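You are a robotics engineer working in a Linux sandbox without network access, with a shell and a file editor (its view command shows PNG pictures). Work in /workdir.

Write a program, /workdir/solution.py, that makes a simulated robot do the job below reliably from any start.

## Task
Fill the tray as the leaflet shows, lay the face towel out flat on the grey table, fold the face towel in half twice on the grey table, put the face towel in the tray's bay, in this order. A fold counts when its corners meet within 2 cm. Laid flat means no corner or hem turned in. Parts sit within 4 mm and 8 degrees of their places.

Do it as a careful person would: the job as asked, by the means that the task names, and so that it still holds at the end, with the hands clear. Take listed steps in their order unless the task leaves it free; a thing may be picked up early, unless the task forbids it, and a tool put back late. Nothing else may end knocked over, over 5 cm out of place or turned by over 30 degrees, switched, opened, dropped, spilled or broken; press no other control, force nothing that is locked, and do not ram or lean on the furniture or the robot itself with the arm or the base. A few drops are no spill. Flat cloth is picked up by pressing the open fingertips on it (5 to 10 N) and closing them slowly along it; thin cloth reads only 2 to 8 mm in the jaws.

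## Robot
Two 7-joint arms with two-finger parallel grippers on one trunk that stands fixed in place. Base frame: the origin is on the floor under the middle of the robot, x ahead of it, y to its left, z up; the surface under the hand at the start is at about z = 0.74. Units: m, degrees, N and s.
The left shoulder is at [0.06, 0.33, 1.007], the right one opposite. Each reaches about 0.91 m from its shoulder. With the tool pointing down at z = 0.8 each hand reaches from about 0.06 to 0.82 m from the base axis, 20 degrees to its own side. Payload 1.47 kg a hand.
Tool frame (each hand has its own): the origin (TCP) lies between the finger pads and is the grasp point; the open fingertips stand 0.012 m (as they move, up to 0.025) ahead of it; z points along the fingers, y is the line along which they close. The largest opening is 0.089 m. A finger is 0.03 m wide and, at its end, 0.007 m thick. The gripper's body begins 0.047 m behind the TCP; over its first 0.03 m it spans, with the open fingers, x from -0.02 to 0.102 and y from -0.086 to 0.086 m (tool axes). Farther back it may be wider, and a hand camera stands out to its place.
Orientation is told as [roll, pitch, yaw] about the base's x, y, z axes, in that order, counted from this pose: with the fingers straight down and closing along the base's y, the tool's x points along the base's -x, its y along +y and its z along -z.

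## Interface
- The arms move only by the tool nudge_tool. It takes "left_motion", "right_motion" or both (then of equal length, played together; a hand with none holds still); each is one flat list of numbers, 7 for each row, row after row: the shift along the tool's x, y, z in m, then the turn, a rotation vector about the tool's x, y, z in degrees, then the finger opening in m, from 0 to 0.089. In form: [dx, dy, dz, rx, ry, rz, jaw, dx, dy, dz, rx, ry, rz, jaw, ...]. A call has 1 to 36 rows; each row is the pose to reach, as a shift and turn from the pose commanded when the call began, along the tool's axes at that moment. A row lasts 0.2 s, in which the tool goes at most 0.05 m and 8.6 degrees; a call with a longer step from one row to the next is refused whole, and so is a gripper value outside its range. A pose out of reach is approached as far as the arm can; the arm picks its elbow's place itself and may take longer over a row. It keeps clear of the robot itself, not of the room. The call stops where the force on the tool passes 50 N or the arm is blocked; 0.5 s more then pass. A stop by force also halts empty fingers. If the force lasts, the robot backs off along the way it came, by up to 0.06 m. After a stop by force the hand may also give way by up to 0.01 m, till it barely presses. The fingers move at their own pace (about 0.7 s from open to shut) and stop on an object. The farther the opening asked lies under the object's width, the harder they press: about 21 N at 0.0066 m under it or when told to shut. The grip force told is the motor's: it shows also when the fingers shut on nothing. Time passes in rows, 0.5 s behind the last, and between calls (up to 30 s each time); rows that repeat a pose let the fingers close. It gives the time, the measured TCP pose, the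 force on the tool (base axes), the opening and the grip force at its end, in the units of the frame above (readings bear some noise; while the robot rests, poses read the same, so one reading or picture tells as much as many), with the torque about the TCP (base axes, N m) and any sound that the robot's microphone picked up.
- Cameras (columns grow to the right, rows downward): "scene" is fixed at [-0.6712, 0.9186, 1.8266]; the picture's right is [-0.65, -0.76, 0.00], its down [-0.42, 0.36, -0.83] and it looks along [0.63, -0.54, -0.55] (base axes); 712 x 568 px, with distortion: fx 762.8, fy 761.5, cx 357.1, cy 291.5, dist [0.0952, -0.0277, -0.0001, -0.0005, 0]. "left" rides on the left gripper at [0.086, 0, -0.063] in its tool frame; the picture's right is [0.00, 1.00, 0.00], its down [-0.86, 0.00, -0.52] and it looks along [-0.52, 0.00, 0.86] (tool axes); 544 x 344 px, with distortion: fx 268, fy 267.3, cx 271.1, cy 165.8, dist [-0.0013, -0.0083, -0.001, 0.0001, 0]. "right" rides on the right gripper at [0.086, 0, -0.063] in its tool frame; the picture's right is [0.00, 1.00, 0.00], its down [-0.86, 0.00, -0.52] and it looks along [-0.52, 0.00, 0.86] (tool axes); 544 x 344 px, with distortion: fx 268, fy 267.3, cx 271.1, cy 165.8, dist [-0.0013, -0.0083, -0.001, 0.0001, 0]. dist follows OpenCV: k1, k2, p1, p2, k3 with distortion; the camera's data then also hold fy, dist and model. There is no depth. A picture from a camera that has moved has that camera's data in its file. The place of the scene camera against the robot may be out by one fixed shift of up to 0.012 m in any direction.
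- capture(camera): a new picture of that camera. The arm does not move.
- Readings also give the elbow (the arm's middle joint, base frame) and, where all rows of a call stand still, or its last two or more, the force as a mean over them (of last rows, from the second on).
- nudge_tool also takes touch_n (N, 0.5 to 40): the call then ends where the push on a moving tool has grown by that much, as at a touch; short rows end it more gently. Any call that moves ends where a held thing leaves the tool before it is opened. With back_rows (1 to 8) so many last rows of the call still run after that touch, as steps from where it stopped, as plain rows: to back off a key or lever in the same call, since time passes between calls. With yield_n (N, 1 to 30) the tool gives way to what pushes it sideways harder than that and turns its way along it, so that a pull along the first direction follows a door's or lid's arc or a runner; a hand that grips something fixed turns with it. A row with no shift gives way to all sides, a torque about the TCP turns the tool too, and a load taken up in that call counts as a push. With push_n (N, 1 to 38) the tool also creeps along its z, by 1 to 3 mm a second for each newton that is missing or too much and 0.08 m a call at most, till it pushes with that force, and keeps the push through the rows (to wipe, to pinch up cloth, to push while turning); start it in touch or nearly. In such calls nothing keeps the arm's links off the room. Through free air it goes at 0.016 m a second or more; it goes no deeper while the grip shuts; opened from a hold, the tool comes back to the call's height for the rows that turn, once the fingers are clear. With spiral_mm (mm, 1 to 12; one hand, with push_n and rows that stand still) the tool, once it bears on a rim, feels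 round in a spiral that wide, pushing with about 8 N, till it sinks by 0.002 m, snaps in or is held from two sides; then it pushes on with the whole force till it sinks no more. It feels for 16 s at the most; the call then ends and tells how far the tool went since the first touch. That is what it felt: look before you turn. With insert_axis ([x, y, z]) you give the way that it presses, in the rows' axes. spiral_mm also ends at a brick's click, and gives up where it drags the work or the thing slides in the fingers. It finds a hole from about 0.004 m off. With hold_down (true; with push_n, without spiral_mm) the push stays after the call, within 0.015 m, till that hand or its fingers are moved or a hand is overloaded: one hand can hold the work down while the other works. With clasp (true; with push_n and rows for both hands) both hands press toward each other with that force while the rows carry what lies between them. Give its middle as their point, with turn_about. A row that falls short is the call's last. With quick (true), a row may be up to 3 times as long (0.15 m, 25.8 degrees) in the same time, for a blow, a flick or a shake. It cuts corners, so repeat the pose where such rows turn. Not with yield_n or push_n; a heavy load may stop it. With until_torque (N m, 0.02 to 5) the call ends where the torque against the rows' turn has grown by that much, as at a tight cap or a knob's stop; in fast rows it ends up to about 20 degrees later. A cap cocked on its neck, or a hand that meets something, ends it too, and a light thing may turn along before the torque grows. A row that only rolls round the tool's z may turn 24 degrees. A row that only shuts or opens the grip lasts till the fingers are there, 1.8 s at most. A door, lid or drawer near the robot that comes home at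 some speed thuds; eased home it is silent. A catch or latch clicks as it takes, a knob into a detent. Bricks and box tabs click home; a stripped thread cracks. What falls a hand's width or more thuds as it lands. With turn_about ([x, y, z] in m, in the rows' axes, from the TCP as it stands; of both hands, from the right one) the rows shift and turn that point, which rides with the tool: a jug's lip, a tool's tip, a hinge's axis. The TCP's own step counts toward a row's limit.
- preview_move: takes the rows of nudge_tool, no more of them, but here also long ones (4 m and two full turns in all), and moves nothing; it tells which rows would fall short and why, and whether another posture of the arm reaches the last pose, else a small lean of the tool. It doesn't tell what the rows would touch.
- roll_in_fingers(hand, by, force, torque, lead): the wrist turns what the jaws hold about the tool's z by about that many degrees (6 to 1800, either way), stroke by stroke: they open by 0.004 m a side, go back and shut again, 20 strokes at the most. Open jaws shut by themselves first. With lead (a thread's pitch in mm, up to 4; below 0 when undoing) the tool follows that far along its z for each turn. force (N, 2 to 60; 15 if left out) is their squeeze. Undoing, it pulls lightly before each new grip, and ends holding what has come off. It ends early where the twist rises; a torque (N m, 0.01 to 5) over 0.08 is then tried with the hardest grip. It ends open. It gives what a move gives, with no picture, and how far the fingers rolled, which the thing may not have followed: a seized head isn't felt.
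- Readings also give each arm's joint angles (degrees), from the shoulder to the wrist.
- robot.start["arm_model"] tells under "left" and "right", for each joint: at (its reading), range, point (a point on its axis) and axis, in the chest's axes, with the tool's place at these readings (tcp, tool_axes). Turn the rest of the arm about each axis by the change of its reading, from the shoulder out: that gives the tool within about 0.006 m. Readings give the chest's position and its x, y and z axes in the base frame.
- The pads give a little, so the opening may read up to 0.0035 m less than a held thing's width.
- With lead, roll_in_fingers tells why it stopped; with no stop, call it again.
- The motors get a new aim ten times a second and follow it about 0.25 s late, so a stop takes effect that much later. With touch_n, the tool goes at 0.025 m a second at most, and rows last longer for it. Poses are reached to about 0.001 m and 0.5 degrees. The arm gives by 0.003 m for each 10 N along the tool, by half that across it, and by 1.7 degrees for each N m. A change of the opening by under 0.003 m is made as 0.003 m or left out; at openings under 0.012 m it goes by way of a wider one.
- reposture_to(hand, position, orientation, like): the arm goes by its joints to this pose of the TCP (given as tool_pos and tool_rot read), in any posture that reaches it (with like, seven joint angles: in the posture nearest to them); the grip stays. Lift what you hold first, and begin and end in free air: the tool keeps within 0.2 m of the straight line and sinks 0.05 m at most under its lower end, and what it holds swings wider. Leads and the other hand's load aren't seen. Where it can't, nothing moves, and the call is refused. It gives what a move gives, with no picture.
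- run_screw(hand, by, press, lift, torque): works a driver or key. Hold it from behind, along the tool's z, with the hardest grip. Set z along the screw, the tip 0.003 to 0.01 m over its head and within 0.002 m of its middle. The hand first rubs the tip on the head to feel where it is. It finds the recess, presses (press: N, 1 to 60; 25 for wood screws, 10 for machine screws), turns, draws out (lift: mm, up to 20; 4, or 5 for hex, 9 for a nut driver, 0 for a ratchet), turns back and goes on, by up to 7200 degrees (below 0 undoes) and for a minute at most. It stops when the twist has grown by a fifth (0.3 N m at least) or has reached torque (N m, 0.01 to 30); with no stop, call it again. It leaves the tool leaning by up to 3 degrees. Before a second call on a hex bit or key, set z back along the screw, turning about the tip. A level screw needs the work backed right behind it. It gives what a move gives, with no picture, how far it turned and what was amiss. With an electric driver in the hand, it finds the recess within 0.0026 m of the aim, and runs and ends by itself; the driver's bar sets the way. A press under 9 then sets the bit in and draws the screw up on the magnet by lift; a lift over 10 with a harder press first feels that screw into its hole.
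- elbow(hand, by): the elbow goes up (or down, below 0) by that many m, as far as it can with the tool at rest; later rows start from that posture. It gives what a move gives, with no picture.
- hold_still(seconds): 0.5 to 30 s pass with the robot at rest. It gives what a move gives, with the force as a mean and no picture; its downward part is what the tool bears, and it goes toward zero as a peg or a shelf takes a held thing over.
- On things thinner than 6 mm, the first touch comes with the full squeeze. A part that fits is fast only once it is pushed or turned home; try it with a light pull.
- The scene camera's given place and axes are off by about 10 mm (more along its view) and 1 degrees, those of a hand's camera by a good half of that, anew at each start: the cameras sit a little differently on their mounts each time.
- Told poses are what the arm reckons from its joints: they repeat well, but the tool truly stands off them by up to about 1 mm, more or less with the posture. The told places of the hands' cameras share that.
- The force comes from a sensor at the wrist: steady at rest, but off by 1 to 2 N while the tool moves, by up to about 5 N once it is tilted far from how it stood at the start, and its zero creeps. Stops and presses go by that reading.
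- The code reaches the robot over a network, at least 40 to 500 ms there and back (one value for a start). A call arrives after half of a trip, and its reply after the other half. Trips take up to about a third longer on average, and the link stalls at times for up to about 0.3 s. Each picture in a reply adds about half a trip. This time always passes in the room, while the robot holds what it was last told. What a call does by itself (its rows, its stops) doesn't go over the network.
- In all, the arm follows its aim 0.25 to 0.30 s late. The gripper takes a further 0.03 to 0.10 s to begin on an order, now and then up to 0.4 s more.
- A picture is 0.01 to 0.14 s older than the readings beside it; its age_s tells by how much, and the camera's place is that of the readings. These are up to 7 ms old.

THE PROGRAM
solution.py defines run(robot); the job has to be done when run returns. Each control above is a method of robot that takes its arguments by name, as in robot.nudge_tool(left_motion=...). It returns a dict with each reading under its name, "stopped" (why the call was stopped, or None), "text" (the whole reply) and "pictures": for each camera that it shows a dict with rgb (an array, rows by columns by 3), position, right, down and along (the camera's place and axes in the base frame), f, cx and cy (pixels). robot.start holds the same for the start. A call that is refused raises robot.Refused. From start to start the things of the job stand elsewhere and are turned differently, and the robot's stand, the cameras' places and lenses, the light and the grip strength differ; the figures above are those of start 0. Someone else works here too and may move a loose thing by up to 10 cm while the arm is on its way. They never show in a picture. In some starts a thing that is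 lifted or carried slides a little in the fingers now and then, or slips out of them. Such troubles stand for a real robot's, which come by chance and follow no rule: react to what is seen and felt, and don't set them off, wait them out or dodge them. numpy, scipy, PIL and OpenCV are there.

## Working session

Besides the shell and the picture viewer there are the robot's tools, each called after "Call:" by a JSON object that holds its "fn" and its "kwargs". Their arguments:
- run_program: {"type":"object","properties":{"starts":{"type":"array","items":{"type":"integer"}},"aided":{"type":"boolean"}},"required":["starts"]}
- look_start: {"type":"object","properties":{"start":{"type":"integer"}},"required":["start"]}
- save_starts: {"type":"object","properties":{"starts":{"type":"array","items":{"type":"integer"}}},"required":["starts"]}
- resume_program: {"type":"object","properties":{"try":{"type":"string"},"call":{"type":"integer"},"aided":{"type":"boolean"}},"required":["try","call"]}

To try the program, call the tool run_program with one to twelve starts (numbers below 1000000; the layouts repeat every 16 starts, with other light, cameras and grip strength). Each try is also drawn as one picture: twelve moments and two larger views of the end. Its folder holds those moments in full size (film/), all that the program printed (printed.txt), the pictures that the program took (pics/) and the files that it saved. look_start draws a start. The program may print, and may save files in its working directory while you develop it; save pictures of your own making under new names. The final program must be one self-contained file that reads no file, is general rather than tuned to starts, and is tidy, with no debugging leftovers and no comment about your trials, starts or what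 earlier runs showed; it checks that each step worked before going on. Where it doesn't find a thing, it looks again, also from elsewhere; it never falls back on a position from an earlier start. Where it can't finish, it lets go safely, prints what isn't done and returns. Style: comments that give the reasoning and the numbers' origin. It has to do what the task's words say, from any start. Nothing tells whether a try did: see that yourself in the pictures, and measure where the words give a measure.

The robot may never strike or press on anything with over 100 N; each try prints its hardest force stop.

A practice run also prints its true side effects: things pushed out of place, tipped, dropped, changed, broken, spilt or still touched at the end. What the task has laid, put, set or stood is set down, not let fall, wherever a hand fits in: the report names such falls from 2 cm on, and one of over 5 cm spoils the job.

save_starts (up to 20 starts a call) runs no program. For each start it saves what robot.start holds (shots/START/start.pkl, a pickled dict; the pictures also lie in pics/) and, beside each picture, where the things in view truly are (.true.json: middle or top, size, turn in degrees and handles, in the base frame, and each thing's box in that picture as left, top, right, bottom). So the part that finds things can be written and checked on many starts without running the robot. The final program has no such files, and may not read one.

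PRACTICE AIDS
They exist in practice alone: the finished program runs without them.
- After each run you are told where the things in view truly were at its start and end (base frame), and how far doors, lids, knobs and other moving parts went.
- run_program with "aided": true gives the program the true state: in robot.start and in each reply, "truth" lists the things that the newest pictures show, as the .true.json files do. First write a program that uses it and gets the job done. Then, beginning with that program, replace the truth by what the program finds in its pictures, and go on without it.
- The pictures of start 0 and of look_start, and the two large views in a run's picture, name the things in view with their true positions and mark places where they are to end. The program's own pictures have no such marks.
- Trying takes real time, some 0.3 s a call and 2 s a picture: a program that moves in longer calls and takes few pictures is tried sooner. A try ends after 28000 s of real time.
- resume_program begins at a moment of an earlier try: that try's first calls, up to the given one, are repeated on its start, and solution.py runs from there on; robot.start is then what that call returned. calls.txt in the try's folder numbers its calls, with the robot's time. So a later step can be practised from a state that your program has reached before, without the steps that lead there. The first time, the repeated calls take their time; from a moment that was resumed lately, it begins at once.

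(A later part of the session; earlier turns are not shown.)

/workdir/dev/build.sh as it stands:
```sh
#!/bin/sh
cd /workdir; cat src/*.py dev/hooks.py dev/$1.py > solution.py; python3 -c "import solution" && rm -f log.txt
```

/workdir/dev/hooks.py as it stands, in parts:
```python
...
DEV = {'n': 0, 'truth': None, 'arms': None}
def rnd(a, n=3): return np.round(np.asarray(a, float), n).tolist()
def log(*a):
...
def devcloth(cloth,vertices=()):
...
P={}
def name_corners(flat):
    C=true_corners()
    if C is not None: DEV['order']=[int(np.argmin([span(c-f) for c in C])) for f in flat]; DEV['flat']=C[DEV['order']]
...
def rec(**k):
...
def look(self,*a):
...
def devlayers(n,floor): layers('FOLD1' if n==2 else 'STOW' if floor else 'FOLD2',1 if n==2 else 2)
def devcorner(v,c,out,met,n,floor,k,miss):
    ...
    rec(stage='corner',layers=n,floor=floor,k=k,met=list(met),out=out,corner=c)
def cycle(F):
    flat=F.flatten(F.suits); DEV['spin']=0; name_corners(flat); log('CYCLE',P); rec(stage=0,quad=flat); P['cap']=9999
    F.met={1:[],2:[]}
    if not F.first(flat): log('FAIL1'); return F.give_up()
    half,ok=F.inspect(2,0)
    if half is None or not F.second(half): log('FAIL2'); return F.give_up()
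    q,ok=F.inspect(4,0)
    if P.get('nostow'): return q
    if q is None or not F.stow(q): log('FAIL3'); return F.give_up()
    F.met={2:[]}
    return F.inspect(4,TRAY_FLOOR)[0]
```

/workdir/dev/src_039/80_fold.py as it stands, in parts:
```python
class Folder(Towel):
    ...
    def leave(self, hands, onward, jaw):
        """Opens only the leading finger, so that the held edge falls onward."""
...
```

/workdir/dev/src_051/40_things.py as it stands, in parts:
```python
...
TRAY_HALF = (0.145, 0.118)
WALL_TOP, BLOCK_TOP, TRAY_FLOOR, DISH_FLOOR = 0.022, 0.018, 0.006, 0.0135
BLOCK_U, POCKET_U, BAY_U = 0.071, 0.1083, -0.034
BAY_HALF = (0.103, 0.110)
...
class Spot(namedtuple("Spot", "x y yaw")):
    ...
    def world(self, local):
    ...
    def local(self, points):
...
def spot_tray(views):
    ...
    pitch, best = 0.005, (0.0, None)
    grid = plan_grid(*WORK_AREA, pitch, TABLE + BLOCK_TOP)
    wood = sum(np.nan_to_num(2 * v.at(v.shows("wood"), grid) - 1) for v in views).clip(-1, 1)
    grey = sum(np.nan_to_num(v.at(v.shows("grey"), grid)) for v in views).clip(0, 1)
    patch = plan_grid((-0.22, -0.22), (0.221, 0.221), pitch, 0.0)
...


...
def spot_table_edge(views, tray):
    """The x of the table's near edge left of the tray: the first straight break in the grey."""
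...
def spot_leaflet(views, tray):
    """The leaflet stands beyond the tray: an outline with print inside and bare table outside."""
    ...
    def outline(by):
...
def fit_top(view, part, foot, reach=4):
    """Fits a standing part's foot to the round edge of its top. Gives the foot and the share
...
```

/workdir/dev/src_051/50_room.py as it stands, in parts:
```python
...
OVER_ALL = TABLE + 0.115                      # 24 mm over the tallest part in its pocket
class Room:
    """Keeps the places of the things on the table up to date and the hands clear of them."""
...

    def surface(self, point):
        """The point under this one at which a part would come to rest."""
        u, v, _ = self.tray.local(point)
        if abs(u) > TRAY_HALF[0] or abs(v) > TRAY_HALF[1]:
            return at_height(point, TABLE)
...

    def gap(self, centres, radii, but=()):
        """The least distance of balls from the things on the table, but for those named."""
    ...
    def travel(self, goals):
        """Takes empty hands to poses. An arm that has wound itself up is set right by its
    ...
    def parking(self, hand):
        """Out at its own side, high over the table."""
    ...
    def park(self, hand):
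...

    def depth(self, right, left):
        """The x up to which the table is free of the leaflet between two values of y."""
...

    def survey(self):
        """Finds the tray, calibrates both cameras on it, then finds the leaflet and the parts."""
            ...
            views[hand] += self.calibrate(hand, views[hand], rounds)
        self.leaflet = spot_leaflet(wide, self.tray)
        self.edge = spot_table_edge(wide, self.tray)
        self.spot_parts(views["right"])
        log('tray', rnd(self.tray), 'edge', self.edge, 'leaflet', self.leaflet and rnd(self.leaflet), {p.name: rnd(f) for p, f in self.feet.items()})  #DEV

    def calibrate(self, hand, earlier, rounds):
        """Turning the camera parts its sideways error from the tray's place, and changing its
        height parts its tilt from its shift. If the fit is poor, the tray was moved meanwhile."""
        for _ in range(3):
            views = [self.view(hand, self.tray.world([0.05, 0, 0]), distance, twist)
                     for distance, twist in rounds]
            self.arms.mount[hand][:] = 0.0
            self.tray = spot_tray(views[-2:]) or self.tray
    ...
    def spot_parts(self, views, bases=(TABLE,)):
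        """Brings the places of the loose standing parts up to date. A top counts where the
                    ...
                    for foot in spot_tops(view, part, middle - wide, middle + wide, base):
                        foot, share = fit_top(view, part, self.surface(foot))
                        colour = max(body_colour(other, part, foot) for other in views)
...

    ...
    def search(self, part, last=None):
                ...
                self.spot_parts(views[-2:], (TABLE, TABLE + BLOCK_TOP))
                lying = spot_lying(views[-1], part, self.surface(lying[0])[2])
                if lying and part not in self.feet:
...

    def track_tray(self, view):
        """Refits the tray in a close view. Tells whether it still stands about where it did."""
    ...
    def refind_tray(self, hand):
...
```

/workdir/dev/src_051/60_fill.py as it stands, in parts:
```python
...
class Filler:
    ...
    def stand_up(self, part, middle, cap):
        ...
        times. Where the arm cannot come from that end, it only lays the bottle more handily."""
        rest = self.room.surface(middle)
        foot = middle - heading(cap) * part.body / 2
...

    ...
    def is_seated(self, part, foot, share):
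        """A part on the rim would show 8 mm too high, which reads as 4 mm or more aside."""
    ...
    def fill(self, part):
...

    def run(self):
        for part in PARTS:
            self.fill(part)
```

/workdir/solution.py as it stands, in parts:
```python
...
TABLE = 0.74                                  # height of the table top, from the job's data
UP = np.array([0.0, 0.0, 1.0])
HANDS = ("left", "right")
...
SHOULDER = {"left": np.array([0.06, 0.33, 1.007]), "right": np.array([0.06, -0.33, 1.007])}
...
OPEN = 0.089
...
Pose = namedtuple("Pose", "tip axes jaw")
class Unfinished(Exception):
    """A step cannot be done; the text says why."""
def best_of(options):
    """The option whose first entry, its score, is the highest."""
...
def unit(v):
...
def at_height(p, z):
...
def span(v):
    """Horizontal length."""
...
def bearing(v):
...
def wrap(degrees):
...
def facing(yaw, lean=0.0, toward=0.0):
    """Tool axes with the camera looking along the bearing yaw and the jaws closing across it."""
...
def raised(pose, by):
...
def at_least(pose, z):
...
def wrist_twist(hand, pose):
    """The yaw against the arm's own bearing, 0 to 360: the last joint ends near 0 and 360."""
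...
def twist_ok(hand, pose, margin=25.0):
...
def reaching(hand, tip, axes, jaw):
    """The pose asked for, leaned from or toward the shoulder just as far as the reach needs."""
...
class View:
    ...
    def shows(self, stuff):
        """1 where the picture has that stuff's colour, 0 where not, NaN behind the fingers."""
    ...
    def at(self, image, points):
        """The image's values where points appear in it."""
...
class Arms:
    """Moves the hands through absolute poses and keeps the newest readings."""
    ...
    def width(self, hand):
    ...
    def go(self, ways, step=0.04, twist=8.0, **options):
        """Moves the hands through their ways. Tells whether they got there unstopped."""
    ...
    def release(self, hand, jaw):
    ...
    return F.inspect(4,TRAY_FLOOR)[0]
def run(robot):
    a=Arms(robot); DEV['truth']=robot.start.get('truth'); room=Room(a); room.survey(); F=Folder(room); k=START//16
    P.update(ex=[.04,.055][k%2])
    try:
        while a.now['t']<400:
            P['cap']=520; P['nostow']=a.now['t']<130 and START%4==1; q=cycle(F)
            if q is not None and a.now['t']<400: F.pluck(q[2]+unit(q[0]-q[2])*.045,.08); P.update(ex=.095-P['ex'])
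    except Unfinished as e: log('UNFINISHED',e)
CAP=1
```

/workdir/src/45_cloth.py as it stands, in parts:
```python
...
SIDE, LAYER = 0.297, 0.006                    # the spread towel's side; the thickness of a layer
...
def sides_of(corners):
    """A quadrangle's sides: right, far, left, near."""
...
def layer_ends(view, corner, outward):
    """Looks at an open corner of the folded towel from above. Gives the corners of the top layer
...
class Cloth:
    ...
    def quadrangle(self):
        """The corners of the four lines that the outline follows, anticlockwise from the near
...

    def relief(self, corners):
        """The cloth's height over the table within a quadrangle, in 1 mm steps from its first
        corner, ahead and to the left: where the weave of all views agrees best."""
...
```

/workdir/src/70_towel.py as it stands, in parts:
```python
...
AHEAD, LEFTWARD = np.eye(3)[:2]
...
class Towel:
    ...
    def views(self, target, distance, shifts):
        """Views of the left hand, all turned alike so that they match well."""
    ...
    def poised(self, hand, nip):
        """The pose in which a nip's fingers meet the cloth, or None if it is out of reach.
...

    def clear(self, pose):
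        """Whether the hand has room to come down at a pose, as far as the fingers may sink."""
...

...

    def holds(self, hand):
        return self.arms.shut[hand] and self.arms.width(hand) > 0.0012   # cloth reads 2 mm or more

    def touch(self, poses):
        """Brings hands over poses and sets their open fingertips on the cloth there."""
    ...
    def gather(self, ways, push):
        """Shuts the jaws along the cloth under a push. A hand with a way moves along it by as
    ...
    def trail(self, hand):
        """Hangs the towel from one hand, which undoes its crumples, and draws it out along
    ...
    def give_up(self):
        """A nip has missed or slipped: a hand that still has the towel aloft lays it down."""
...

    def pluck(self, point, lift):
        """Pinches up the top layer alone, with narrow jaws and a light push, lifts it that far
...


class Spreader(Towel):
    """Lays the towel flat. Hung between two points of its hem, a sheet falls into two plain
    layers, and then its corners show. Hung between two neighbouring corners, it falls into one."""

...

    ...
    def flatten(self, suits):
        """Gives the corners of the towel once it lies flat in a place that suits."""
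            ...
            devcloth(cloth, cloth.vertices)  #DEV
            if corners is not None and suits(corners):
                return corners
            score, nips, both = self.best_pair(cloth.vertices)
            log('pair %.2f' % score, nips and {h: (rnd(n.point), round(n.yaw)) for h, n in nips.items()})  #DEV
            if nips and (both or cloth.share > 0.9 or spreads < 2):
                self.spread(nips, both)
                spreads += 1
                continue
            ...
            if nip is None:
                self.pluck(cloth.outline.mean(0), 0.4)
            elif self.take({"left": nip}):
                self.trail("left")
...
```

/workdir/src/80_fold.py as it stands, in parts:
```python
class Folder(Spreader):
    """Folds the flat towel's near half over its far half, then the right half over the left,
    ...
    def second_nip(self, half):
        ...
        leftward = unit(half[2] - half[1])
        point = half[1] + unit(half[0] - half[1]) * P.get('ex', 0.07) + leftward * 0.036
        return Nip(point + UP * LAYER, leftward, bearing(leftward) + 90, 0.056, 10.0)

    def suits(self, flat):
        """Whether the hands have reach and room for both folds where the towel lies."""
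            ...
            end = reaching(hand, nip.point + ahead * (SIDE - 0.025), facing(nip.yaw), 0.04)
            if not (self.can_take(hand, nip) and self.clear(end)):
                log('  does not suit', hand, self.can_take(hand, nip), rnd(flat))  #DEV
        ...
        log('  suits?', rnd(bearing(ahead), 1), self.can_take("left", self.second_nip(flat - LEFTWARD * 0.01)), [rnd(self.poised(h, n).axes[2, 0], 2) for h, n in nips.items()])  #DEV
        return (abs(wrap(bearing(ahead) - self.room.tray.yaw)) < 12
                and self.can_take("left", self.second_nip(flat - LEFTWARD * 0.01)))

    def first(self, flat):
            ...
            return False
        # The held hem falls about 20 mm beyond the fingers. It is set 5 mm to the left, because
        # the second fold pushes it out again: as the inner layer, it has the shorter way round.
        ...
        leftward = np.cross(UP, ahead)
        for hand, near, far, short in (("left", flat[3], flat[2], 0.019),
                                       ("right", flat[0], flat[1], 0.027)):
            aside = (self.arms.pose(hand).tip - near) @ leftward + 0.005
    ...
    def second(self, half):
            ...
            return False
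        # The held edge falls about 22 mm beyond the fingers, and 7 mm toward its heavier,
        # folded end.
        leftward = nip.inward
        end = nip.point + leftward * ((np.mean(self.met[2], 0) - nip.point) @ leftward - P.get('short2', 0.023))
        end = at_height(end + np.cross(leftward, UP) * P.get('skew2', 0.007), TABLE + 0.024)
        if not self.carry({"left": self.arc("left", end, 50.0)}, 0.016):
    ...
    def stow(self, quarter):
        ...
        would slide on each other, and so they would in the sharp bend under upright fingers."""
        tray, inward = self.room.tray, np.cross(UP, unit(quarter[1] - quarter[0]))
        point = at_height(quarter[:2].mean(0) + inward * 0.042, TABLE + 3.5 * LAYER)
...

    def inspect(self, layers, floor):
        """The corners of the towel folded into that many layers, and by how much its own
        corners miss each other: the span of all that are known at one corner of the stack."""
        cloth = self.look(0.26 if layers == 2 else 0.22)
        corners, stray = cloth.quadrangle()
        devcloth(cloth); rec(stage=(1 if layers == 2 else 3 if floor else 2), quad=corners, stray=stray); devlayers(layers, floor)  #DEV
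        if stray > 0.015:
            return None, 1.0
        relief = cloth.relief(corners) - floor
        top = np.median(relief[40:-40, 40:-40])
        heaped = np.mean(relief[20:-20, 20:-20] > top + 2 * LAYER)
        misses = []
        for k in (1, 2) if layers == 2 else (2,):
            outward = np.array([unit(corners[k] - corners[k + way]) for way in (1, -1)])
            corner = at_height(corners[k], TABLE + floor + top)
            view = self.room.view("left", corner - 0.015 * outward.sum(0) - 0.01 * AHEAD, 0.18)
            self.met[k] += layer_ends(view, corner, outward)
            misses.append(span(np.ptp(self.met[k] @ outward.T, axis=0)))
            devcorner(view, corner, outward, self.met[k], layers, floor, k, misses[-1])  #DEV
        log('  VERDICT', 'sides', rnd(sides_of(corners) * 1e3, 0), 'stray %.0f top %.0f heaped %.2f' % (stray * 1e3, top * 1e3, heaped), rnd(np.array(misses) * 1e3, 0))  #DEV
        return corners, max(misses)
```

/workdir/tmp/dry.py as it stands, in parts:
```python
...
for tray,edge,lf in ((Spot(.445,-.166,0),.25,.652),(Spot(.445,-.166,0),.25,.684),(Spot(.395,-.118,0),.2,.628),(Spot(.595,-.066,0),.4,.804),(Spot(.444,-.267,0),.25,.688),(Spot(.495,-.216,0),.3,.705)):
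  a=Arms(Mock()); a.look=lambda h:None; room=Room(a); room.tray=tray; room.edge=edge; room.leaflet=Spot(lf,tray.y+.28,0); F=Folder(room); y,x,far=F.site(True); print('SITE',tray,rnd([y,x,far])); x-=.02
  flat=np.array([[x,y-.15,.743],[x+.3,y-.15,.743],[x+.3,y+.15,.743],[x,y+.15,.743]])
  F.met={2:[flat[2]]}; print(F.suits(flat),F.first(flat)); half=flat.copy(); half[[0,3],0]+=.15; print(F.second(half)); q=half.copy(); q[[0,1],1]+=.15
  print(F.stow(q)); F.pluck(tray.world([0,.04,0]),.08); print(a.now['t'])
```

```bash
cd /workdir; cp -r src dev/src_052; python3 - <<'E'
def sub(p,*pairs):
    s=open(p).read()
    for a,b in pairs:
        assert s.count(a)==1,(p,a,s.count(a))
        s=s.replace(a,b)
    open(p,'w').write(s)
def cut(p,a,b,new):
    s=open(p).read(); i=s.index(a); j=s.index(b,i) if b else len(s); open(p,'w').write(s[:i]+new+s[j:])

cut('src/45_cloth.py','\n    def relief(',None,'')
sub('src/40_things.py',('''    wood = sum(np.nan_to_num(2 * v.at(v.shows("wood"), grid) - 1) for v in views).clip(-1, 1)
''','''    # The towel may lie in it, and so counts neither for it nor against it.
    wood = sum(np.nan_to_num(v.at(2 * v.shows("wood") + v.purple - 1, grid)) for v in views).clip(-1, 1)
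'''))
sub('src/50_room.py',('''        self.leaflet = spot_leaflet(wide, self.tray)
        self.edge = spot_table_edge(wide, self.tray)
        self.spot_parts(views["right"])
''','''        self.spot_parts(views["right"])
        self.leaflet, edge = spot_leaflet(wide, self.tray), spot_table_edge(wide, self.tray)
        for x, distance, twist in ((-0.14, 0.3, 70), (0.2, 0.45, 0), (-0.14, 0.3, -70), (0.3, 0.45, 40)):
            if not (self.leaflet if x > 0 else edge):
                self.park("right")
                wide.append(self.view("left", self.tray.world([x, 0.3, 0]), distance, twist))
                self.park("left")
                self.leaflet, edge = spot_leaflet(wide, self.tray), spot_table_edge(wide, self.tray)
        self.edge = edge or self.tray.x - TRAY_HALF[0]   # the table reaches at least that far
'''),('''        self.spot_parts(views["right"])
        self.leaflet, edge''','''        self.leaflet, edge'''),('''        self.edge = edge or self.tray.x - TRAY_HALF[0]   # the table reaches at least that far
''','''        self.edge = edge or self.tray.x - TRAY_HALF[0]   # the table reaches at least that far
        self.spot_parts(views["right"])
'''),('''    def surface(self, point):
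        """The point under this one at which a part would come to rest."""
        u, v, _ = self.tray.local(point)
''','''    def surface(self, part, point):
        """The point under this one at which a part would come to rest."""
        if part is SOAP and span(point - self.feet.get(DISH, UP)) < DISH.radius - SOAP.radius:
            return at_height(point, self.feet[DISH][2] + DISH_FLOOR)
        u, v, _ = self.tray.local(point)
'''),('self.surface(foot)','self.surface(part, foot)'),('self.surface(lying[0])','self.surface(part, lying[0])'),
('''    def depth(self, right, left):''','''    def leave(self):
        """Lowers whatever the hands hold till it touches, lets go, and takes them well away."""
        held = {hand: self.arms.pose(hand) for hand in HANDS if self.arms.shut[hand]}
        if held:
            self.arms.go({hand: pose._replace(tip=at_height(pose.tip, TABLE + 0.01))
                          for hand, pose in held.items()}, step=0.005, touch_n=3.0)
        for hand in held:
            self.arms.release(hand, min(OPEN, self.arms.width(hand) + 0.02))
            self.arms.go({hand: at_least(self.arms.pose(hand), OVER_ALL)}, step=0.025)
        self.travel({hand: self.parking(hand) for hand in HANDS})

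    def depth(self, right, left):'''))
sub('src/60_fill.py',('self.room.surface(middle)','self.room.surface(part, middle)'),
('''    def run(self):
        for part in PARTS:
            self.fill(part)
''','''    def check(self):
        """Looks whether all parts still sit in their places, and strikes out those that don't."""
        room, doubtful = self.room, list(PARTS)
        room.park("left")
        room.refind_tray(self.HAND)
        for v, twist in ((0.0, 0), (0.08, 50), (-0.06, -50), (0.04, -90)):
            if doubtful:
                view = room.view(self.HAND, room.tray.world([POCKET_U, v, 0.0]), 0.25, twist)
                room.track_tray(view)
                log('check', [(p.name, rnd((f - room.feet[p])[:2] * 1e3, 1), s) for p in doubtful for f, s in [fit_top(view, p, room.feet[p])]])  #DEV
                doubtful = [p for p in doubtful if not self.is_seated(p, *fit_top(view, p, room.feet[p]))]
        for part in set(doubtful + [SOAP] * (DISH in doubtful)):
            room.seated.remove(part)
            del room.feet[part]
        return not doubtful

    def run(self):
        for part in PARTS:
            if part not in self.room.seated:
                self.fill(part)
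'''))
cut('src/70_towel.py','    def clear(self, pose):','    def holds(self, hand):','''    def room_for(self, pose, way):
        """The least gap round a hand that comes down at a pose, as far as the fingers may sink,
        and gathers the cloth along a way: nothing else may get between the jaws."""
        low = pose._replace(tip=at_height(pose.tip, TABLE + TRAY_FLOOR))
        poses = [Pose(low.tip + way * (low.jaw - jaw) / 2, low.axes, jaw)
                 for jaw in np.linspace(low.jaw, 0.004, 4)] + [raised(low, 0.03), raised(low, 0.06)]
        return self.room.gap(*map(np.concatenate, zip(*map(hand_balls, poses))))

    def can_take(self, hand, nip):
        """Whether a nip is in reach and has room, with the outer finger on the table."""
        pose = self.poised(hand, nip)
        return bool(pose and twist_ok(hand, pose, 30) and self.room_for(pose, nip.inward) > 0.003
                    and (nip.point - nip.inward * nip.jaw)[0] > self.room.edge)

''')
cut('src/70_towel.py','    def pluck(self','\n\nclass Spreader','''    def pluck(self, points):
        """Pinches up the top layer alone, with narrow jaws and a light push, at the first of
        these points that has room, and draws the towel out by it. That undoes folds."""
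        options = []
        for rank, point in enumerate(points):
            for yaw in bearing(point - SHOULDER["left"]) + np.arange(60, 301, 30):
                pose = reaching("left", at_height(point, TABLE + 0.02), facing(yaw), 0.03)
                options.append((min(self.room_for(pose, 0.0), 0.012) - 1e-4 * rank
                                - 1e-6 * abs(wrist_twist("left", pose) - 180), pose))
        room, pose = best_of(options)
        log('pluck', rnd(room), rnd(pose.tip))  #DEV
        if room < 0.0:
            raise Unfinished("the towel lies where no hand can take it")
        self.touch({"left": raised(pose, 0.03)})
        if self.gather({"left": np.zeros(3)}, 5.0):
            self.trail("left")
        else:
            self.give_up()
''')
sub('src/70_towel.py',('''            if corners is not None and suits(corners):
                return corners
''','''            if corners is not None and suits(corners):
                return corners
            corners, stray = cloth.quadrangle()
            if stray < 0.015 and cloth.share < 0.6:   # it lies folded, open at the far left
                self.pluck(corners[2] + np.outer((0.2, 0.3, 0.5), corners[0] - corners[2]))
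                continue
'''),('''                self.pluck(cloth.outline.mean(0), 0.4)
''','''                self.pluck(np.linspace(cloth.outline.mean(0), cloth.outline[::60], 4)[:3].reshape(-1, 3))
'''))
sub('src/80_fold.py',("P.get('ex', 0.07)","0.05"),("flat[2], 0.019)","flat[2], 0.012)"),("flat[1], 0.027)","flat[1], 0.022)"),
("self.clear(end)","self.room_for(end, 0.0) > 0.003"),("abs(wrap(bearing(ahead) - self.room.tray.yaw)) < 12","abs(bearing(ahead)) < 12"),
("# The held hem falls about 20 mm beyond the fingers.","# The held hem falls 10 to 20 mm beyond the fingers."),
('''        # The held edge falls about 22 mm beyond the fingers, and 7 mm toward its heavier,
        # folded end.
''','''        # The held edge falls beyond the fingers: its outer layer by 21 mm, its inner by 30.
'''),("P.get('short2', 0.023)","0.026"),("end = at_height(end + np.cross(leftward, UP) * P.get('skew2', 0.007), TABLE + 0.024)","end = at_height(end, TABLE + 0.024)"),
('''        tray, inward = self.room.tray, np.cross''','''        self.met[2] = []
        self.room.refind_tray("left")
        tray, inward = self.room.tray, np.cross'''))
cut('src/80_fold.py','    def inspect(',None,'''    def inspect(self, layers, floor):
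        """The corners of the towel folded into that many layers, and by how much its own
        corners miss each other: the span of all that are known at one corner of the stack."""
        cloth = self.look(0.26 if layers == 2 else 0.22)
        corners, stray = cloth.quadrangle()
        devcloth(cloth); rec(stage=(1 if layers == 2 else 3 if floor else 2), quad=corners, stray=stray); devlayers(layers, floor)  #DEV
        log('  VERDICT', 'sides', corners is not None and rnd(sides_of(corners) * 1e3, 0), 'stray %.0f' % (stray * 1e3))  #DEV
        # The bends and the layers' thickness add to the halved sides.
        sides = np.tile([SIDE / 2, SIDE * 2 / layers], 2) + layers * 0.002
        if stray > 0.015 or np.abs(sides_of(corners) - sides).max() > 0.017:
            return corners, SIDE
        if floor and (np.abs(self.room.tray.local(corners)[:, :2] - [BAY_U, 0]) - BAY_HALF).max() > 0.003:
            log('  OUT OF THE BAY', rnd(self.room.tray.local(corners)))  #DEV
            return corners, SIDE
        misses = []
        for k in (1, 2) if layers == 2 else (2,):
            outward = np.array([unit(corners[k] - corners[k + way]) for way in (1, -1)])
            corner = at_height(corners[k], TABLE + floor + (layers - 0.4) * LAYER)
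            view = self.room.view("left", corner - 0.015 * outward.sum(0) - 0.01 * AHEAD, 0.18)
            self.met[k] += layer_ends(view, corner, outward)
            misses.append(span(np.ptp(self.met[k] @ outward.T, axis=0)))
            devcorner(view, corner, outward, self.met[k], layers, floor, k, misses[-1])  #DEV
        return corners, max(misses)

    def run(self):
        # Each step with the layers that it leaves, their height over the table, and the miss
        # allowed. The span reads some 4 mm too large, which leaves room for the later steps.
        steps = ((self.first, 2, 0.0, 0.016), (self.second, 4, 0.0, 0.019),
                 (self.stow, 4, TRAY_FLOOR, 0.021))
        for attempt in range(8):
            corners, self.met = self.flatten(self.suits), {1: [], 2: []}
            name_corners(corners); log('CYCLE'); rec(stage=0, quad=corners)  #DEV
            for step, layers, floor, allowed in steps:
                if not step(corners):
                    log('FAIL', step.__name__)  #DEV
                    self.give_up()
                    break
                corners, miss = self.inspect(layers, floor)
                if miss > allowed + 0.001 * min(attempt, 3):
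                    log('REJECT', step.__name__, rnd(miss))  #DEV
                    break
            else:
                return
        raise Unfinished("the towel could not be folded and laid in with its corners together")
''')
open('src/90_run.py','w').write('''

def run(robot):
    """The steps in their order. If one fails, or a part has left its place by the end, the work
    is taken up again from the first step that does not hold."""
    room = Room(Arms(robot))
    DEV['truth'] = robot.start.get('truth')  #DEV
    for _ in range(3):
        undone = "the tray is not filled, and the towel is not folded or in its bay"
        try:
            room.leave() if room.edge else room.survey()
            Filler(room).run()
            undone = "the towel is not folded in its bay"
            Folder(room).run()
            undone = "not all parts are in their places"
            if Filler(room).check():
                undone = None
                break
        except (Unfinished, robot.Refused) as reason:
            undone += f" ({reason})"
        log('UNFINISHED', undone)  #DEV
    try:
        room.leave()
    except (Unfinished, robot.Refused) as reason:
        print(f"The hands could not be parked ({reason}).")
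    print(f"Not done: {undone}." if undone else "The tray is filled and the folded towel is in its bay.")
''')
s=open('dev/hooks.py').read(); i=s.index('def cycle(F)'); open('dev/hooks.py','w').write(s[:i])
open('dev/full.py','w').write('''CAP=1; P['cap']=1300
''')
E
sed -i 's/^def name_corners(flat):/def name_corners(flat):\n    DEV["spin"]=0/' dev/hooks.py; sh dev/build.sh full; sed -i 's/F.pluck(tray.world(\[0,.04,0\]),.08)/F.pluck([tray.world([0,.04,0])]); room.leave()/; s/F=Folder(room);/F=Folder(room); room.refind_tray=lambda h:None;/' tmp/dry.py; cd tmp; python3 dry.py | cut -c1-150 | grep -v pinch | tail -32; python3 -m pyflakes ../solution.py 2>&1 | head
```

```text
True
True
[55 74s] pluck 0.012 [0.445, -0.126, 0.76]
104.60000000000001
SITE Spot(x=0.395, y=-0.118, yaw=0) [0.375, 0.278, 0.633]
[64 105s]   suits? 0.0 True [0.05, -0.0]
True True
True
True
[87 74s] pluck 0.012 [0.395, -0.078, 0.76]
104.80000000000001
SITE Spot(x=0.595, y=-0.066, yaw=0) [0.287, 0.46, 0.809]
[96 105s]   suits? 0.0 True [-0.0, -0.0]
True True
True
True
[119 71s] pluck 0.012 [0.595, -0.026, 0.76]
101.80000000000003
SITE Spot(x=0.444, y=-0.267, yaw=0) [0.086, 0.338, 0.693]
[128 102s]   suits? 0.0 True [-0.0, -0.0]
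True True
True
True
[151 72s] pluck 0.012 [0.444, -0.227, 0.76]
102.80000000000001
SITE Spot(x=0.495, y=-0.216, yaw=0) [0.137, 0.36, 0.71]
[160 103s]   suits? 0.0 True [-0.0, -0.0]
True True
True
True
[183 71s] pluck 0.012 [0.495, -0.176, 0.76]
101.80000000000001
python3.13: No module named pyflakes
```

Call:
{"fn": "run_program", "kwargs": {"starts": [1008,1025,1042,1060,1078,1096,1113,1130,1148,1165,1182,1199], "aided": true}}

```text
start 1008: the program ran to its end; ended at 231 s after 113 calls; force stops 0; side effects: none; picture: runs/053_start1008/film.png
truly, at the start (base frame, m): small soap dish middle [0.271, -0.368, 0.751], turned 2.0 degrees; bath foam bottle middle [0.435, -0.279, 0.782], turned 3.0 degrees; lip balm stick middle [0.355, -0.342, 0.771], turned -43.0 degrees; body oil bottle middle [0.233, -0.275, 0.776], turned 54.0 degrees; foot soak jar middle [0.532, -0.431, 0.766], turned -95.0 degrees; round guest soap middle [0.541, -0.295, 0.751], turned -22.0 degrees; face towel middle [0.396, 0.225, 0.757], its own corners [[0.352, 0.264, 0.743], [0.299, 0.169, 0.743], [0.554, 0.208, 0.743], [0.37, 0.334, 0.751]], 40% lying open; grey table top [0.57, 0.109, 0.74], turned 90.0 degrees; tray's bay top [0.361, -0.117, 0.746], turned 90.0 degrees; guest tray middle [0.395, -0.117, 0.751], turned -90.0 degrees; leaflet middle [0.727, 0.175, 0.873], turned -86.0 degrees
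truly, at the end (base frame, m): small soap dish middle [0.503, -0.036, 0.757], turned 47.0 degrees; bath foam bottle middle [0.435, -0.279, 0.782], turned 3.0 degrees; lip balm stick middle [0.503, -0.129, 0.777], turned -16.0 degrees; body oil bottle middle [0.233, -0.275, 0.776], turned 54.0 degrees; foot soak jar middle [0.503, -0.211, 0.772], turned -67.0 degrees; round guest soap middle [0.504, -0.037, 0.771], turned 8.0 degrees; face towel middle [0.396, 0.225, 0.757], its own corners [[0.352, 0.264, 0.743], [0.299, 0.169, 0.743], [0.554, 0.208, 0.743], [0.37, 0.334, 0.751]], 40% lying open; tray's bay top [0.361, -0.118, 0.746], turned 90.0 degrees
Not done: the tray is not filled, and the towel is not folded or in its bay (the body oil was not found).

start 1025: the program ran to its end; ended at 1326 s after 615 calls; force stops 0; side effects: none; picture: runs/053_start1025/film.png
truly, at the start (base frame, m): small soap dish middle [0.73, -0.233, 0.751], turned 152.0 degrees; bath foam bottle middle [0.642, -0.333, 0.782], turned -134.0 degrees; lip balm stick middle [0.431, -0.398, 0.771], turned -15.0 degrees; body oil bottle middle [0.346, -0.281, 0.776], turned -133.0 degrees; foot soak jar middle [0.454, -0.317, 0.766], turned -40.0 degrees; round guest soap middle [0.371, -0.397, 0.751], turned 55.0 degrees; face towel middle [0.505, 0.151, 0.761], its own corners [[0.489, 0.205, 0.743], [0.401, 0.146, 0.743], [0.629, 0.029, 0.753], [0.518, 0.242, 0.783]], 31% lying open; grey table top [0.62, 0.109, 0.74], turned 90.0 degrees; tray's bay top [0.411, -0.117, 0.746], turned 90.0 degrees; guest tray middle [0.445, -0.116, 0.751], turned -90.0 degrees; leaflet middle [0.806, 0.139, 0.873], turned -97.0 degrees
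truly, at the end (base frame, m): small soap dish middle [0.554, -0.034, 0.757], turned 172.0 degrees; bath foam bottle middle [0.554, -0.087, 0.788], turned -58.0 degrees; lip balm stick middle [0.553, -0.128, 0.777], turned 18.0 degrees; body oil bottle middle [0.553, -0.165, 0.782], turned -60.0 degrees; foot soak jar middle [0.554, -0.209, 0.772], turned -28.0 degrees; round guest soap middle [0.553, -0.035, 0.771], turned 97.0 degrees; face towel middle [0.403, -0.112, 0.759], its own corners [[0.473, -0.041, 0.758], [0.479, -0.047, 0.773], [0.478, -0.048, 0.749], [0.476, -0.047, 0.755]], 26% lying open; grey table top [0.62, 0.109, 0.74], turned 90.0 degrees; tray's bay top [0.411, -0.117, 0.746], turned 90.0 degrees
Not done: the towel is not folded in its bay (time cap).

start 1042: the program ran to its end; ended at 1357 s after 624 calls; force stops 0; side effects: none; picture: runs/053_start1042/film.png
truly, at the start (base frame, m): small soap dish middle [0.514, -0.401, 0.751], turned 129.0 degrees; bath foam bottle middle [0.452, -0.537, 0.782], turned -12.0 degrees; lip balm stick middle [0.512, -0.47, 0.771], turned 152.0 degrees; body oil bottle middle [0.387, -0.453, 0.776], turned 102.0 degrees; foot soak jar middle [0.742, -0.279, 0.766], turned -107.0 degrees; round guest soap middle [0.381, -0.379, 0.751], turned -74.0 degrees; face towel middle [0.498, 0.092, 0.761], its own corners [[0.476, 0.124, 0.743], [0.392, 0.055, 0.743], [0.601, -0.023, 0.743], [0.494, 0.173, 0.786]], 35% lying open; grey table top [0.67, 0.009, 0.74], turned 90.0 degrees; tray's bay top [0.461, -0.216, 0.746], turned 90.0 degrees; guest tray middle [0.495, -0.216, 0.751], turned -90.0 degrees
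truly, at the end (base frame, m): small soap dish middle [0.606, -0.132, 0.757], turned -172.0 degrees; bath foam bottle middle [0.606, -0.187, 0.788], turned 90.0 degrees; lip balm stick middle [0.606, -0.225, 0.777], turned 180.0 degrees; body oil bottle middle [0.606, -0.262, 0.782], turned -151.0 degrees; foot soak jar middle [0.605, -0.309, 0.772], turned -77.0 degrees; round guest soap middle [0.605, -0.131, 0.771], turned 14.0 degrees; face towel middle [0.516, 0.182, 0.743], its own corners [[0.363, 0.318, 0.751], [0.653, 0.339, 0.744], [0.669, 0.042, 0.748], [0.376, 0.031, 0.75]], 100% lying open; grey table top [0.67, 0.009, 0.74], turned 90.0 degrees; tray's bay top [0.463, -0.217, 0.746], turned 90.0 degrees; guest tray middle [0.497, -0.217, 0.751], turned -90.0 degrees
Not done: the towel is not folded in its bay (time cap).

start 1060: the program ran to its end; ended at 1314 s after 540 calls; force stops 0; side effects: none; picture: runs/053_start1060/film.png
truly, at the start (base frame, m): small soap dish middle [0.347, -0.463, 0.751], turned -158.0 degrees; bath foam bottle middle [0.471, -0.324, 0.782], turned 50.0 degrees; lip balm stick middle [0.635, -0.459, 0.771], turned -105.0 degrees; body oil bottle middle [0.744, -0.301, 0.776], turned 115.0 degrees; foot soak jar middle [0.396, -0.385, 0.766], turned -176.0 degrees; round guest soap middle [0.582, -0.417, 0.751], turned 75.0 degrees; face towel middle [0.489, 0.144, 0.758], its own corners [[0.453, 0.208, 0.743], [0.371, 0.123, 0.743], [0.61, 0.029, 0.743], [0.518, 0.266, 0.745]], 43% lying open; grey table top [0.62, 0.059, 0.74], turned 90.0 degrees; tray's bay top [0.411, -0.167, 0.746], turned 90.0 degrees; guest tray middle [0.445, -0.166, 0.751], turned -90.0 degrees
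truly, at the end (base frame, m): small soap dish middle [0.558, -0.087, 0.757], turned -113.0 degrees; bath foam bottle middle [0.557, -0.141, 0.788], turned 120.0 degrees; lip balm stick middle [0.556, -0.181, 0.777], turned -83.0 degrees; body oil bottle middle [0.554, -0.218, 0.782], turned -162.0 degrees; foot soak jar middle [0.551, -0.262, 0.772], turned -157.0 degrees; round guest soap middle [0.556, -0.089, 0.771], turned -11.0 degrees; face towel middle [0.532, 0.271, 0.746], its own corners [[0.585, 0.123, 0.753], [0.591, 0.113, 0.743], [0.62, 0.408, 0.743], [0.613, 0.413, 0.751]], 53% lying open; grey table top [0.62, 0.059, 0.74], turned 90.0 degrees; tray's bay top [0.413, -0.164, 0.746], turned 88.0 degrees; guest tray middle [0.447, -0.166, 0.751], turned -92.0 degrees
Not done: the towel is not folded in its bay (time cap).

start 1078: the program ran to its end; ended at 1322 s after 596 calls; force stops 0; side effects: none; picture: runs/053_start1078/film.png
truly, at the start (base frame, m): small soap dish middle [0.75, -0.361, 0.751], turned -162.0 degrees; bath foam bottle middle [0.88, -0.253, 0.782], turned 1.0 degrees; lip balm stick middle [0.53, -0.309, 0.771], turned -5.0 degrees; body oil bottle middle [0.587, -0.323, 0.776], turned -175.0 degrees; foot soak jar middle [0.646, -0.356, 0.766], turned 121.0 degrees; round guest soap middle [0.709, -0.251, 0.751], turned 60.0 degrees; face towel middle [0.633, 0.264, 0.757], its own corners [[0.599, 0.331, 0.743], [0.51, 0.251, 0.743], [0.748, 0.189, 0.743], [0.751, 0.354, 0.745]], 41% lying open; grey table top [0.77, 0.159, 0.74], turned 90.0 degrees; tray's bay top [0.561, -0.066, 0.746], turned 90.0 degrees; ball roller middle [0.57, -1.005, 0.758], turned -90.0 degrees; wooden spindle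 middle [0.745, -1.009, 0.818], turned -90.0 degrees; studded roller middle [0.57, -1.08, 0.758], turned -90.0 degrees; wooden spindle middle [0.745, -1.053, 0.818], turned -90.0 degrees; guest tray middle [0.595, -0.066, 0.751], turned -90.0 degrees; ball roller middle [0.65, -1.08, 0.758], turned -90.0 degrees; wooden spindle middle [0.745, -1.097, 0.818], turned -90.0 degrees
truly, at the end (base frame, m): small soap dish middle [0.703, 0.017, 0.757], turned -131.0 degrees; bath foam bottle middle [0.703, -0.038, 0.788], turned 67.0 degrees; lip balm stick middle [0.704, -0.077, 0.777], turned 14.0 degrees; body oil bottle middle [0.704, -0.114, 0.782], turned -97.0 degrees; foot soak jar middle [0.704, -0.159, 0.772], turned 137.0 degrees; round guest soap middle [0.704, 0.017, 0.771], turned 81.0 degrees; face towel middle [0.584, 0.283, 0.751], its own corners [[0.669, 0.215, 0.743], [0.587, 0.096, 0.752], [0.543, 0.268, 0.743], [0.595, 0.457, 0.748]], 49% lying open; grey table top [0.77, 0.159, 0.74], turned 90.0 degrees; tray's bay top [0.561, -0.066, 0.746], turned 90.0 degrees
Not done: the towel is not folded in its bay (time cap).

start 1096: the program ran to its end; ended at 1252 s after 557 calls; force stops 0; side effects: none; picture: runs/053_start1096/film.png
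truly, at the start (base frame, m): small soap dish middle [0.508, -0.367, 0.751], turned -76.0 degrees; bath foam bottle middle [0.632, -0.387, 0.782], turned 155.0 degrees; lip balm stick middle [0.434, -0.393, 0.771], turned -50.0 degrees; body oil bottle middle [0.822, -0.356, 0.776], turned 105.0 degrees; foot soak jar middle [0.596, -0.321, 0.766], turned 97.0 degrees; round guest soap middle [0.453, -0.487, 0.751], turned -165.0 degrees; face towel middle [0.535, 0.157, 0.762], its own corners [[0.508, 0.201, 0.743], [0.434, 0.127, 0.743], [0.673, 0.077, 0.743], [0.527, 0.235, 0.779]], 33% lying open; grey table top [0.72, 0.059, 0.74], turned 90.0 degrees; tray's bay top [0.511, -0.166, 0.746], turned 90.0 degrees; guest tray middle [0.545, -0.166, 0.751], turned -90.0 degrees
truly, at the end (base frame, m): small soap dish middle [0.653, -0.082, 0.757], turned -58.0 degrees; bath foam bottle middle [0.654, -0.136, 0.788], turned -121.0 degrees; lip balm stick middle [0.652, -0.177, 0.777], turned -26.0 degrees; body oil bottle middle [0.654, -0.214, 0.782], turned -162.0 degrees; foot soak jar middle [0.653, -0.258, 0.772], turned -178.0 degrees; round guest soap middle [0.652, -0.084, 0.771], turned -104.0 degrees; face towel middle [0.508, -0.161, 0.759], its own corners [[0.578, -0.091, 0.756], [0.578, -0.092, 0.751], [0.574, -0.094, 0.769], [0.578, -0.082, 0.762]], 26% lying open; grey table top [0.72, 0.059, 0.74], turned 90.0 degrees; tray's bay top [0.511, -0.166, 0.746], turned 90.0 degrees
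Not done: not all parts are in their places (the tray was lost from sight).

start 1113: the program ran to its end; ended at 376 s after 199 calls; force stops 0; side effects: none; picture: runs/053_start1113/film.png
truly, at the start (base frame, m): small soap dish middle [0.433, -0.368, 0.751], turned -77.0 degrees; bath foam bottle middle [0.602, -0.513, 0.782], turned -50.0 degrees; lip balm stick middle [0.594, -0.439, 0.771], turned -164.0 degrees; body oil bottle middle [0.72, -0.326, 0.776], turned -107.0 degrees; foot soak jar middle [0.854, -0.282, 0.766], turned 84.0 degrees; round guest soap middle [0.81, -0.409, 0.751], turned -161.0 degrees; face towel middle [0.631, 0.222, 0.758], its own corners [[0.612, 0.272, 0.743], [0.517, 0.215, 0.743], [0.751, 0.134, 0.753], [0.672, 0.331, 0.747]], 38% lying open; grey table top [0.72, 0.058, 0.74], turned 90.0 degrees; tray's bay top [0.511, -0.167, 0.746], turned 90.0 degrees; guest tray middle [0.545, -0.167, 0.751], turned -90.0 degrees
truly, at the end (base frame, m): small soap dish middle [0.654, -0.083, 0.757], turned -49.0 degrees; bath foam bottle middle [0.653, -0.137, 0.788], turned 37.0 degrees; lip balm stick middle [0.654, -0.177, 0.777], turned -138.0 degrees; body oil bottle middle [0.653, -0.213, 0.782], turned -26.0 degrees; foot soak jar middle [0.654, -0.26, 0.772], turned 87.0 degrees; round guest soap middle [0.652, -0.083, 0.771], turned -131.0 degrees; face towel middle [0.511, -0.169, 0.759], its own corners [[0.585, -0.104, 0.776], [0.582, -0.111, 0.749], [0.584, -0.109, 0.755], [0.587, -0.093, 0.764]], 26% lying open; grey table top [0.72, 0.058, 0.74], turned 90.0 degrees; tray's bay top [0.511, -0.167, 0.746], turned 90.0 degrees
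The tray is filled and the folded towel is in its bay.

start 1130: the program ran to its end; ended at 1326 s after 602 calls; force stops 0; side effects: none; picture: runs/053_start1130/film.png
truly, at the start (base frame, m): small soap dish middle [0.359, -0.419, 0.751], turned 118.0 degrees; bath foam bottle middle [0.69, -0.374, 0.782], turned -109.0 degrees; lip balm stick middle [0.522, -0.485, 0.771], turned -151.0 degrees; body oil bottle middle [0.319, -0.318, 0.776], turned 76.0 degrees; foot soak jar middle [0.669, -0.308, 0.766], turned 68.0 degrees; round guest soap middle [0.61, -0.394, 0.751], turned 16.0 degrees; face towel middle [0.495, 0.142, 0.759], its own corners [[0.488, 0.19, 0.743], [0.385, 0.145, 0.743], [0.615, 0.031, 0.743], [0.543, 0.236, 0.744]], 40% lying open; grey table top [0.62, 0.059, 0.74], turned 90.0 degrees; tray's bay top [0.411, -0.167, 0.746], turned 90.0 degrees; guest tray middle [0.445, -0.166, 0.751], turned -90.0 degrees; leaflet middle [0.786, 0.129, 0.873], turned -81.0 degrees
truly, at the end (base frame, m): small soap dish middle [0.553, -0.084, 0.757], turned 161.0 degrees; bath foam bottle middle [0.553, -0.137, 0.788], turned -32.0 degrees; lip balm stick middle [0.554, -0.177, 0.777], turned -115.0 degrees; body oil bottle middle [0.553, -0.215, 0.782], turned 157.0 degrees; foot soak jar middle [0.554, -0.26, 0.772], turned 93.0 degrees; round guest soap middle [0.553, -0.085, 0.771], turned 58.0 degrees; face towel middle [0.426, 0.334, 0.743], its own corners [[0.284, 0.183, 0.744], [0.578, 0.194, 0.743], [0.563, 0.491, 0.743], [0.272, 0.466, 0.743]], 100% lying open; grey table top [0.62, 0.059, 0.74], turned 90.0 degrees; tray's bay top [0.411, -0.167, 0.746], turned 90.0 degrees; guest tray middle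 [0.445, -0.167, 0.751], turned -90.0 degrees
Not done: the towel is not folded in its bay (time cap).

start 1148: the program ran to its end; ended at 1310 s after 612 calls; force stops 0; side effects: none; picture: runs/053_start1148/film.png
truly, at the start (base frame, m): small soap dish middle [0.449, -0.489, 0.751], turned -14.0 degrees; bath foam bottle middle [0.477, -0.58, 0.782], turned 180.0 degrees; lip balm stick middle [0.389, -0.558, 0.771], turned 37.0 degrees; body oil bottle middle [0.37, -0.476, 0.776], turned 45.0 degrees; foot soak jar middle [0.682, -0.385, 0.766], turned -78.0 degrees; round guest soap middle [0.62, -0.423, 0.751], turned 89.0 degrees; face towel middle [0.507, 0.048, 0.759], its own corners [[0.474, 0.109, 0.743], [0.386, 0.036, 0.743], [0.632, -0.03, 0.743], [0.571, 0.157, 0.745]], 38% lying open; grey table top [0.62, -0.041, 0.74], turned 90.0 degrees; tray's bay top [0.411, -0.267, 0.746], turned 90.0 degrees; guest tray middle [0.445, -0.266, 0.751], turned -90.0 degrees
truly, at the end (base frame, m): small soap dish middle [0.554, -0.184, 0.757], turned 28.0 degrees; bath foam bottle middle [0.553, -0.236, 0.788], turned -78.0 degrees; lip balm stick middle [0.554, -0.276, 0.777], turned 79.0 degrees; body oil bottle middle [0.554, -0.313, 0.782], turned 152.0 degrees; foot soak jar middle [0.554, -0.358, 0.772], turned -76.0 degrees; round guest soap middle [0.553, -0.183, 0.771], turned 115.0 degrees; face towel middle [0.511, 0.252, 0.754], its own corners [[0.598, 0.319, 0.743], [0.596, 0.316, 0.754], [0.576, 0.244, 0.776], [0.559, 0.19, 0.769]], 26% lying open; grey table top [0.62, -0.041, 0.74], turned 90.0 degrees; tray's bay top [0.411, -0.267, 0.746], turned 90.0 degrees; guest tray middle [0.445, -0.266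, 0.751], turned -90.0 degrees
Not done: the towel is not folded in its bay (time cap).

start 1165: the program ran to its end; ended at 1218 s after 563 calls; force stops 0; side effects: none; picture: runs/053_start1165/film.png
truly, at the start (base frame, m): small soap dish middle [0.404, -0.351, 0.751], turned -65.0 degrees; bath foam bottle middle [0.774, -0.23, 0.782], turned -13.0 degrees; lip balm stick middle [0.596, -0.341, 0.771], turned -50.0 degrees; body oil bottle middle [0.779, -0.375, 0.776], turned 121.0 degrees; foot soak jar middle [0.426, -0.503, 0.766], turned 139.0 degrees; round guest soap middle [0.57, -0.437, 0.751], turned 33.0 degrees; face towel middle [0.575, 0.2, 0.758], its own corners [[0.561, 0.255, 0.743], [0.461, 0.224, 0.743], [0.676, 0.1, 0.744], [0.677, 0.279, 0.745]], 35% lying open; grey table top [0.67, 0.059, 0.74], turned 90.0 degrees; tray's bay top [0.461, -0.166, 0.746], turned 90.0 degrees; guest tray middle [0.495, -0.166, 0.751], turned -90.0 degrees
truly, at the end (base frame, m): small soap dish middle [0.603, -0.082, 0.757], turned -26.0 degrees; bath foam bottle middle [0.604, -0.136, 0.788], turned 60.0 degrees; lip balm stick middle [0.604, -0.175, 0.777], turned -33.0 degrees; body oil bottle middle [0.604, -0.212, 0.782], turned -154.0 degrees; foot soak jar middle [0.604, -0.257, 0.772], turned 172.0 degrees; round guest soap middle [0.602, -0.081, 0.771], turned 70.0 degrees; face towel middle [0.459, -0.161, 0.758], its own corners [[0.53, -0.097, 0.776], [0.53, -0.096, 0.751], [0.53, -0.091, 0.756], [0.53, -0.087, 0.762]], 26% lying open; grey table top [0.67, 0.059, 0.74], turned 90.0 degrees; tray's bay top [0.462, -0.166, 0.746], turned 90.0 degrees; guest tray middle [0.496, -0.166, 0.751], turned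 -90.0 degrees
Not done: not all parts are in their places (the tray was lost from sight).

start 1182: the program ran to its end; ended at 1310 s after 574 calls; force stops 1, the hardest at 50 N; side effects: none; picture: runs/053_start1182/film.png
truly, at the start (base frame, m): small soap dish middle [0.513, -0.412, 0.751], turned 6.0 degrees; bath foam bottle middle [0.419, -0.378, 0.782], turned -71.0 degrees; lip balm stick middle [0.78, -0.339, 0.771], turned -55.0 degrees; body oil bottle middle [0.438, -0.324, 0.776], turned 159.0 degrees; foot soak jar middle [0.412, -0.434, 0.766], turned -180.0 degrees; round guest soap middle [0.663, -0.281, 0.751], turned 115.0 degrees; face towel middle [0.491, 0.204, 0.76], its own corners [[0.464, 0.231, 0.743], [0.383, 0.168, 0.743], [0.622, 0.105, 0.743], [0.488, 0.297, 0.754]], 42% lying open; grey table top [0.62, 0.059, 0.74], turned 90.0 degrees; tray's bay top [0.411, -0.167, 0.746], turned 90.0 degrees; leaflet middle [0.75, 0.045, 0.873], turned -92.0 degrees; guest tray middle [0.445, -0.166, 0.751], turned -90.0 degrees
truly, at the end (base frame, m): small soap dish middle [0.555, -0.082, 0.757], turned 43.0 degrees; bath foam bottle middle [0.554, -0.135, 0.788], turned 8.0 degrees; lip balm stick middle [0.554, -0.174, 0.777], turned -39.0 degrees; body oil bottle middle [0.553, -0.211, 0.782], turned -149.0 degrees; foot soak jar middle [0.555, -0.256, 0.772], turned -105.0 degrees; round guest soap middle [0.553, -0.082, 0.771], turned 140.0 degrees; face towel middle [0.432, 0.169, 0.75], its own corners [[0.375, 0.345, 0.743], [0.435, 0.07, 0.743], [0.358, 0.06, 0.763], [0.503, 0.308, 0.767]], 49% lying open; grey table top [0.62, 0.059, 0.74], turned 90.0 degrees; tray's bay top [0.412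, -0.166, 0.746], turned 90.0 degrees; guest tray middle [0.446, -0.166, 0.751], turned -90.0 degrees
Not done: the towel is not folded in its bay (time cap).

start 1199: the program ran to its end; ended at 1335 s after 599 calls; force stops 0; side effects: none; picture: runs/053_start1199/film.png
truly, at the start (base frame, m): small soap dish middle [0.478, -0.232, 0.751], turned -169.0 degrees; bath foam bottle middle [0.737, -0.329, 0.782], turned 107.0 degrees; lip balm stick middle [0.7, -0.274, 0.771], turned -161.0 degrees; body oil bottle middle [0.734, -0.127, 0.776], turned 38.0 degrees; foot soak jar middle [0.697, -0.428, 0.766], turned -167.0 degrees; round guest soap middle [0.54, -0.308, 0.751], turned -91.0 degrees; face towel middle [0.601, 0.304, 0.758], its own corners [[0.56, 0.377, 0.743], [0.485, 0.288, 0.743], [0.735, 0.198, 0.743], [0.623, 0.429, 0.744]], 42% lying open; grey table top [0.72, 0.159, 0.74], turned 90.0 degrees; tray's bay top [0.511, -0.066, 0.746], turned 90.0 degrees; ball roller middle [0.52, -1.005, 0.758], turned -90.0 degrees
truly, at the end (base frame, m): small soap dish middle [0.653, 0.017, 0.757], turned 159.0 degrees; bath foam bottle middle [0.654, -0.036, 0.788], turned -176.0 degrees; lip balm stick middle [0.654, -0.076, 0.777], turned -143.0 degrees; body oil bottle middle [0.654, -0.113, 0.782], turned 101.0 degrees; foot soak jar middle [0.654, -0.157, 0.772], turned -143.0 degrees; round guest soap middle [0.653, 0.018, 0.771], turned -64.0 degrees; face towel middle [0.608, 0.36, 0.752], its own corners [[0.676, 0.431, 0.757], [0.677, 0.421, 0.765], [0.688, 0.423, 0.743], [0.678, 0.43, 0.751]], 28% lying open; tray's bay top [0.511, -0.066, 0.746], turned 90.0 degrees
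Not done: the towel is not folded in its bay (time cap).
```

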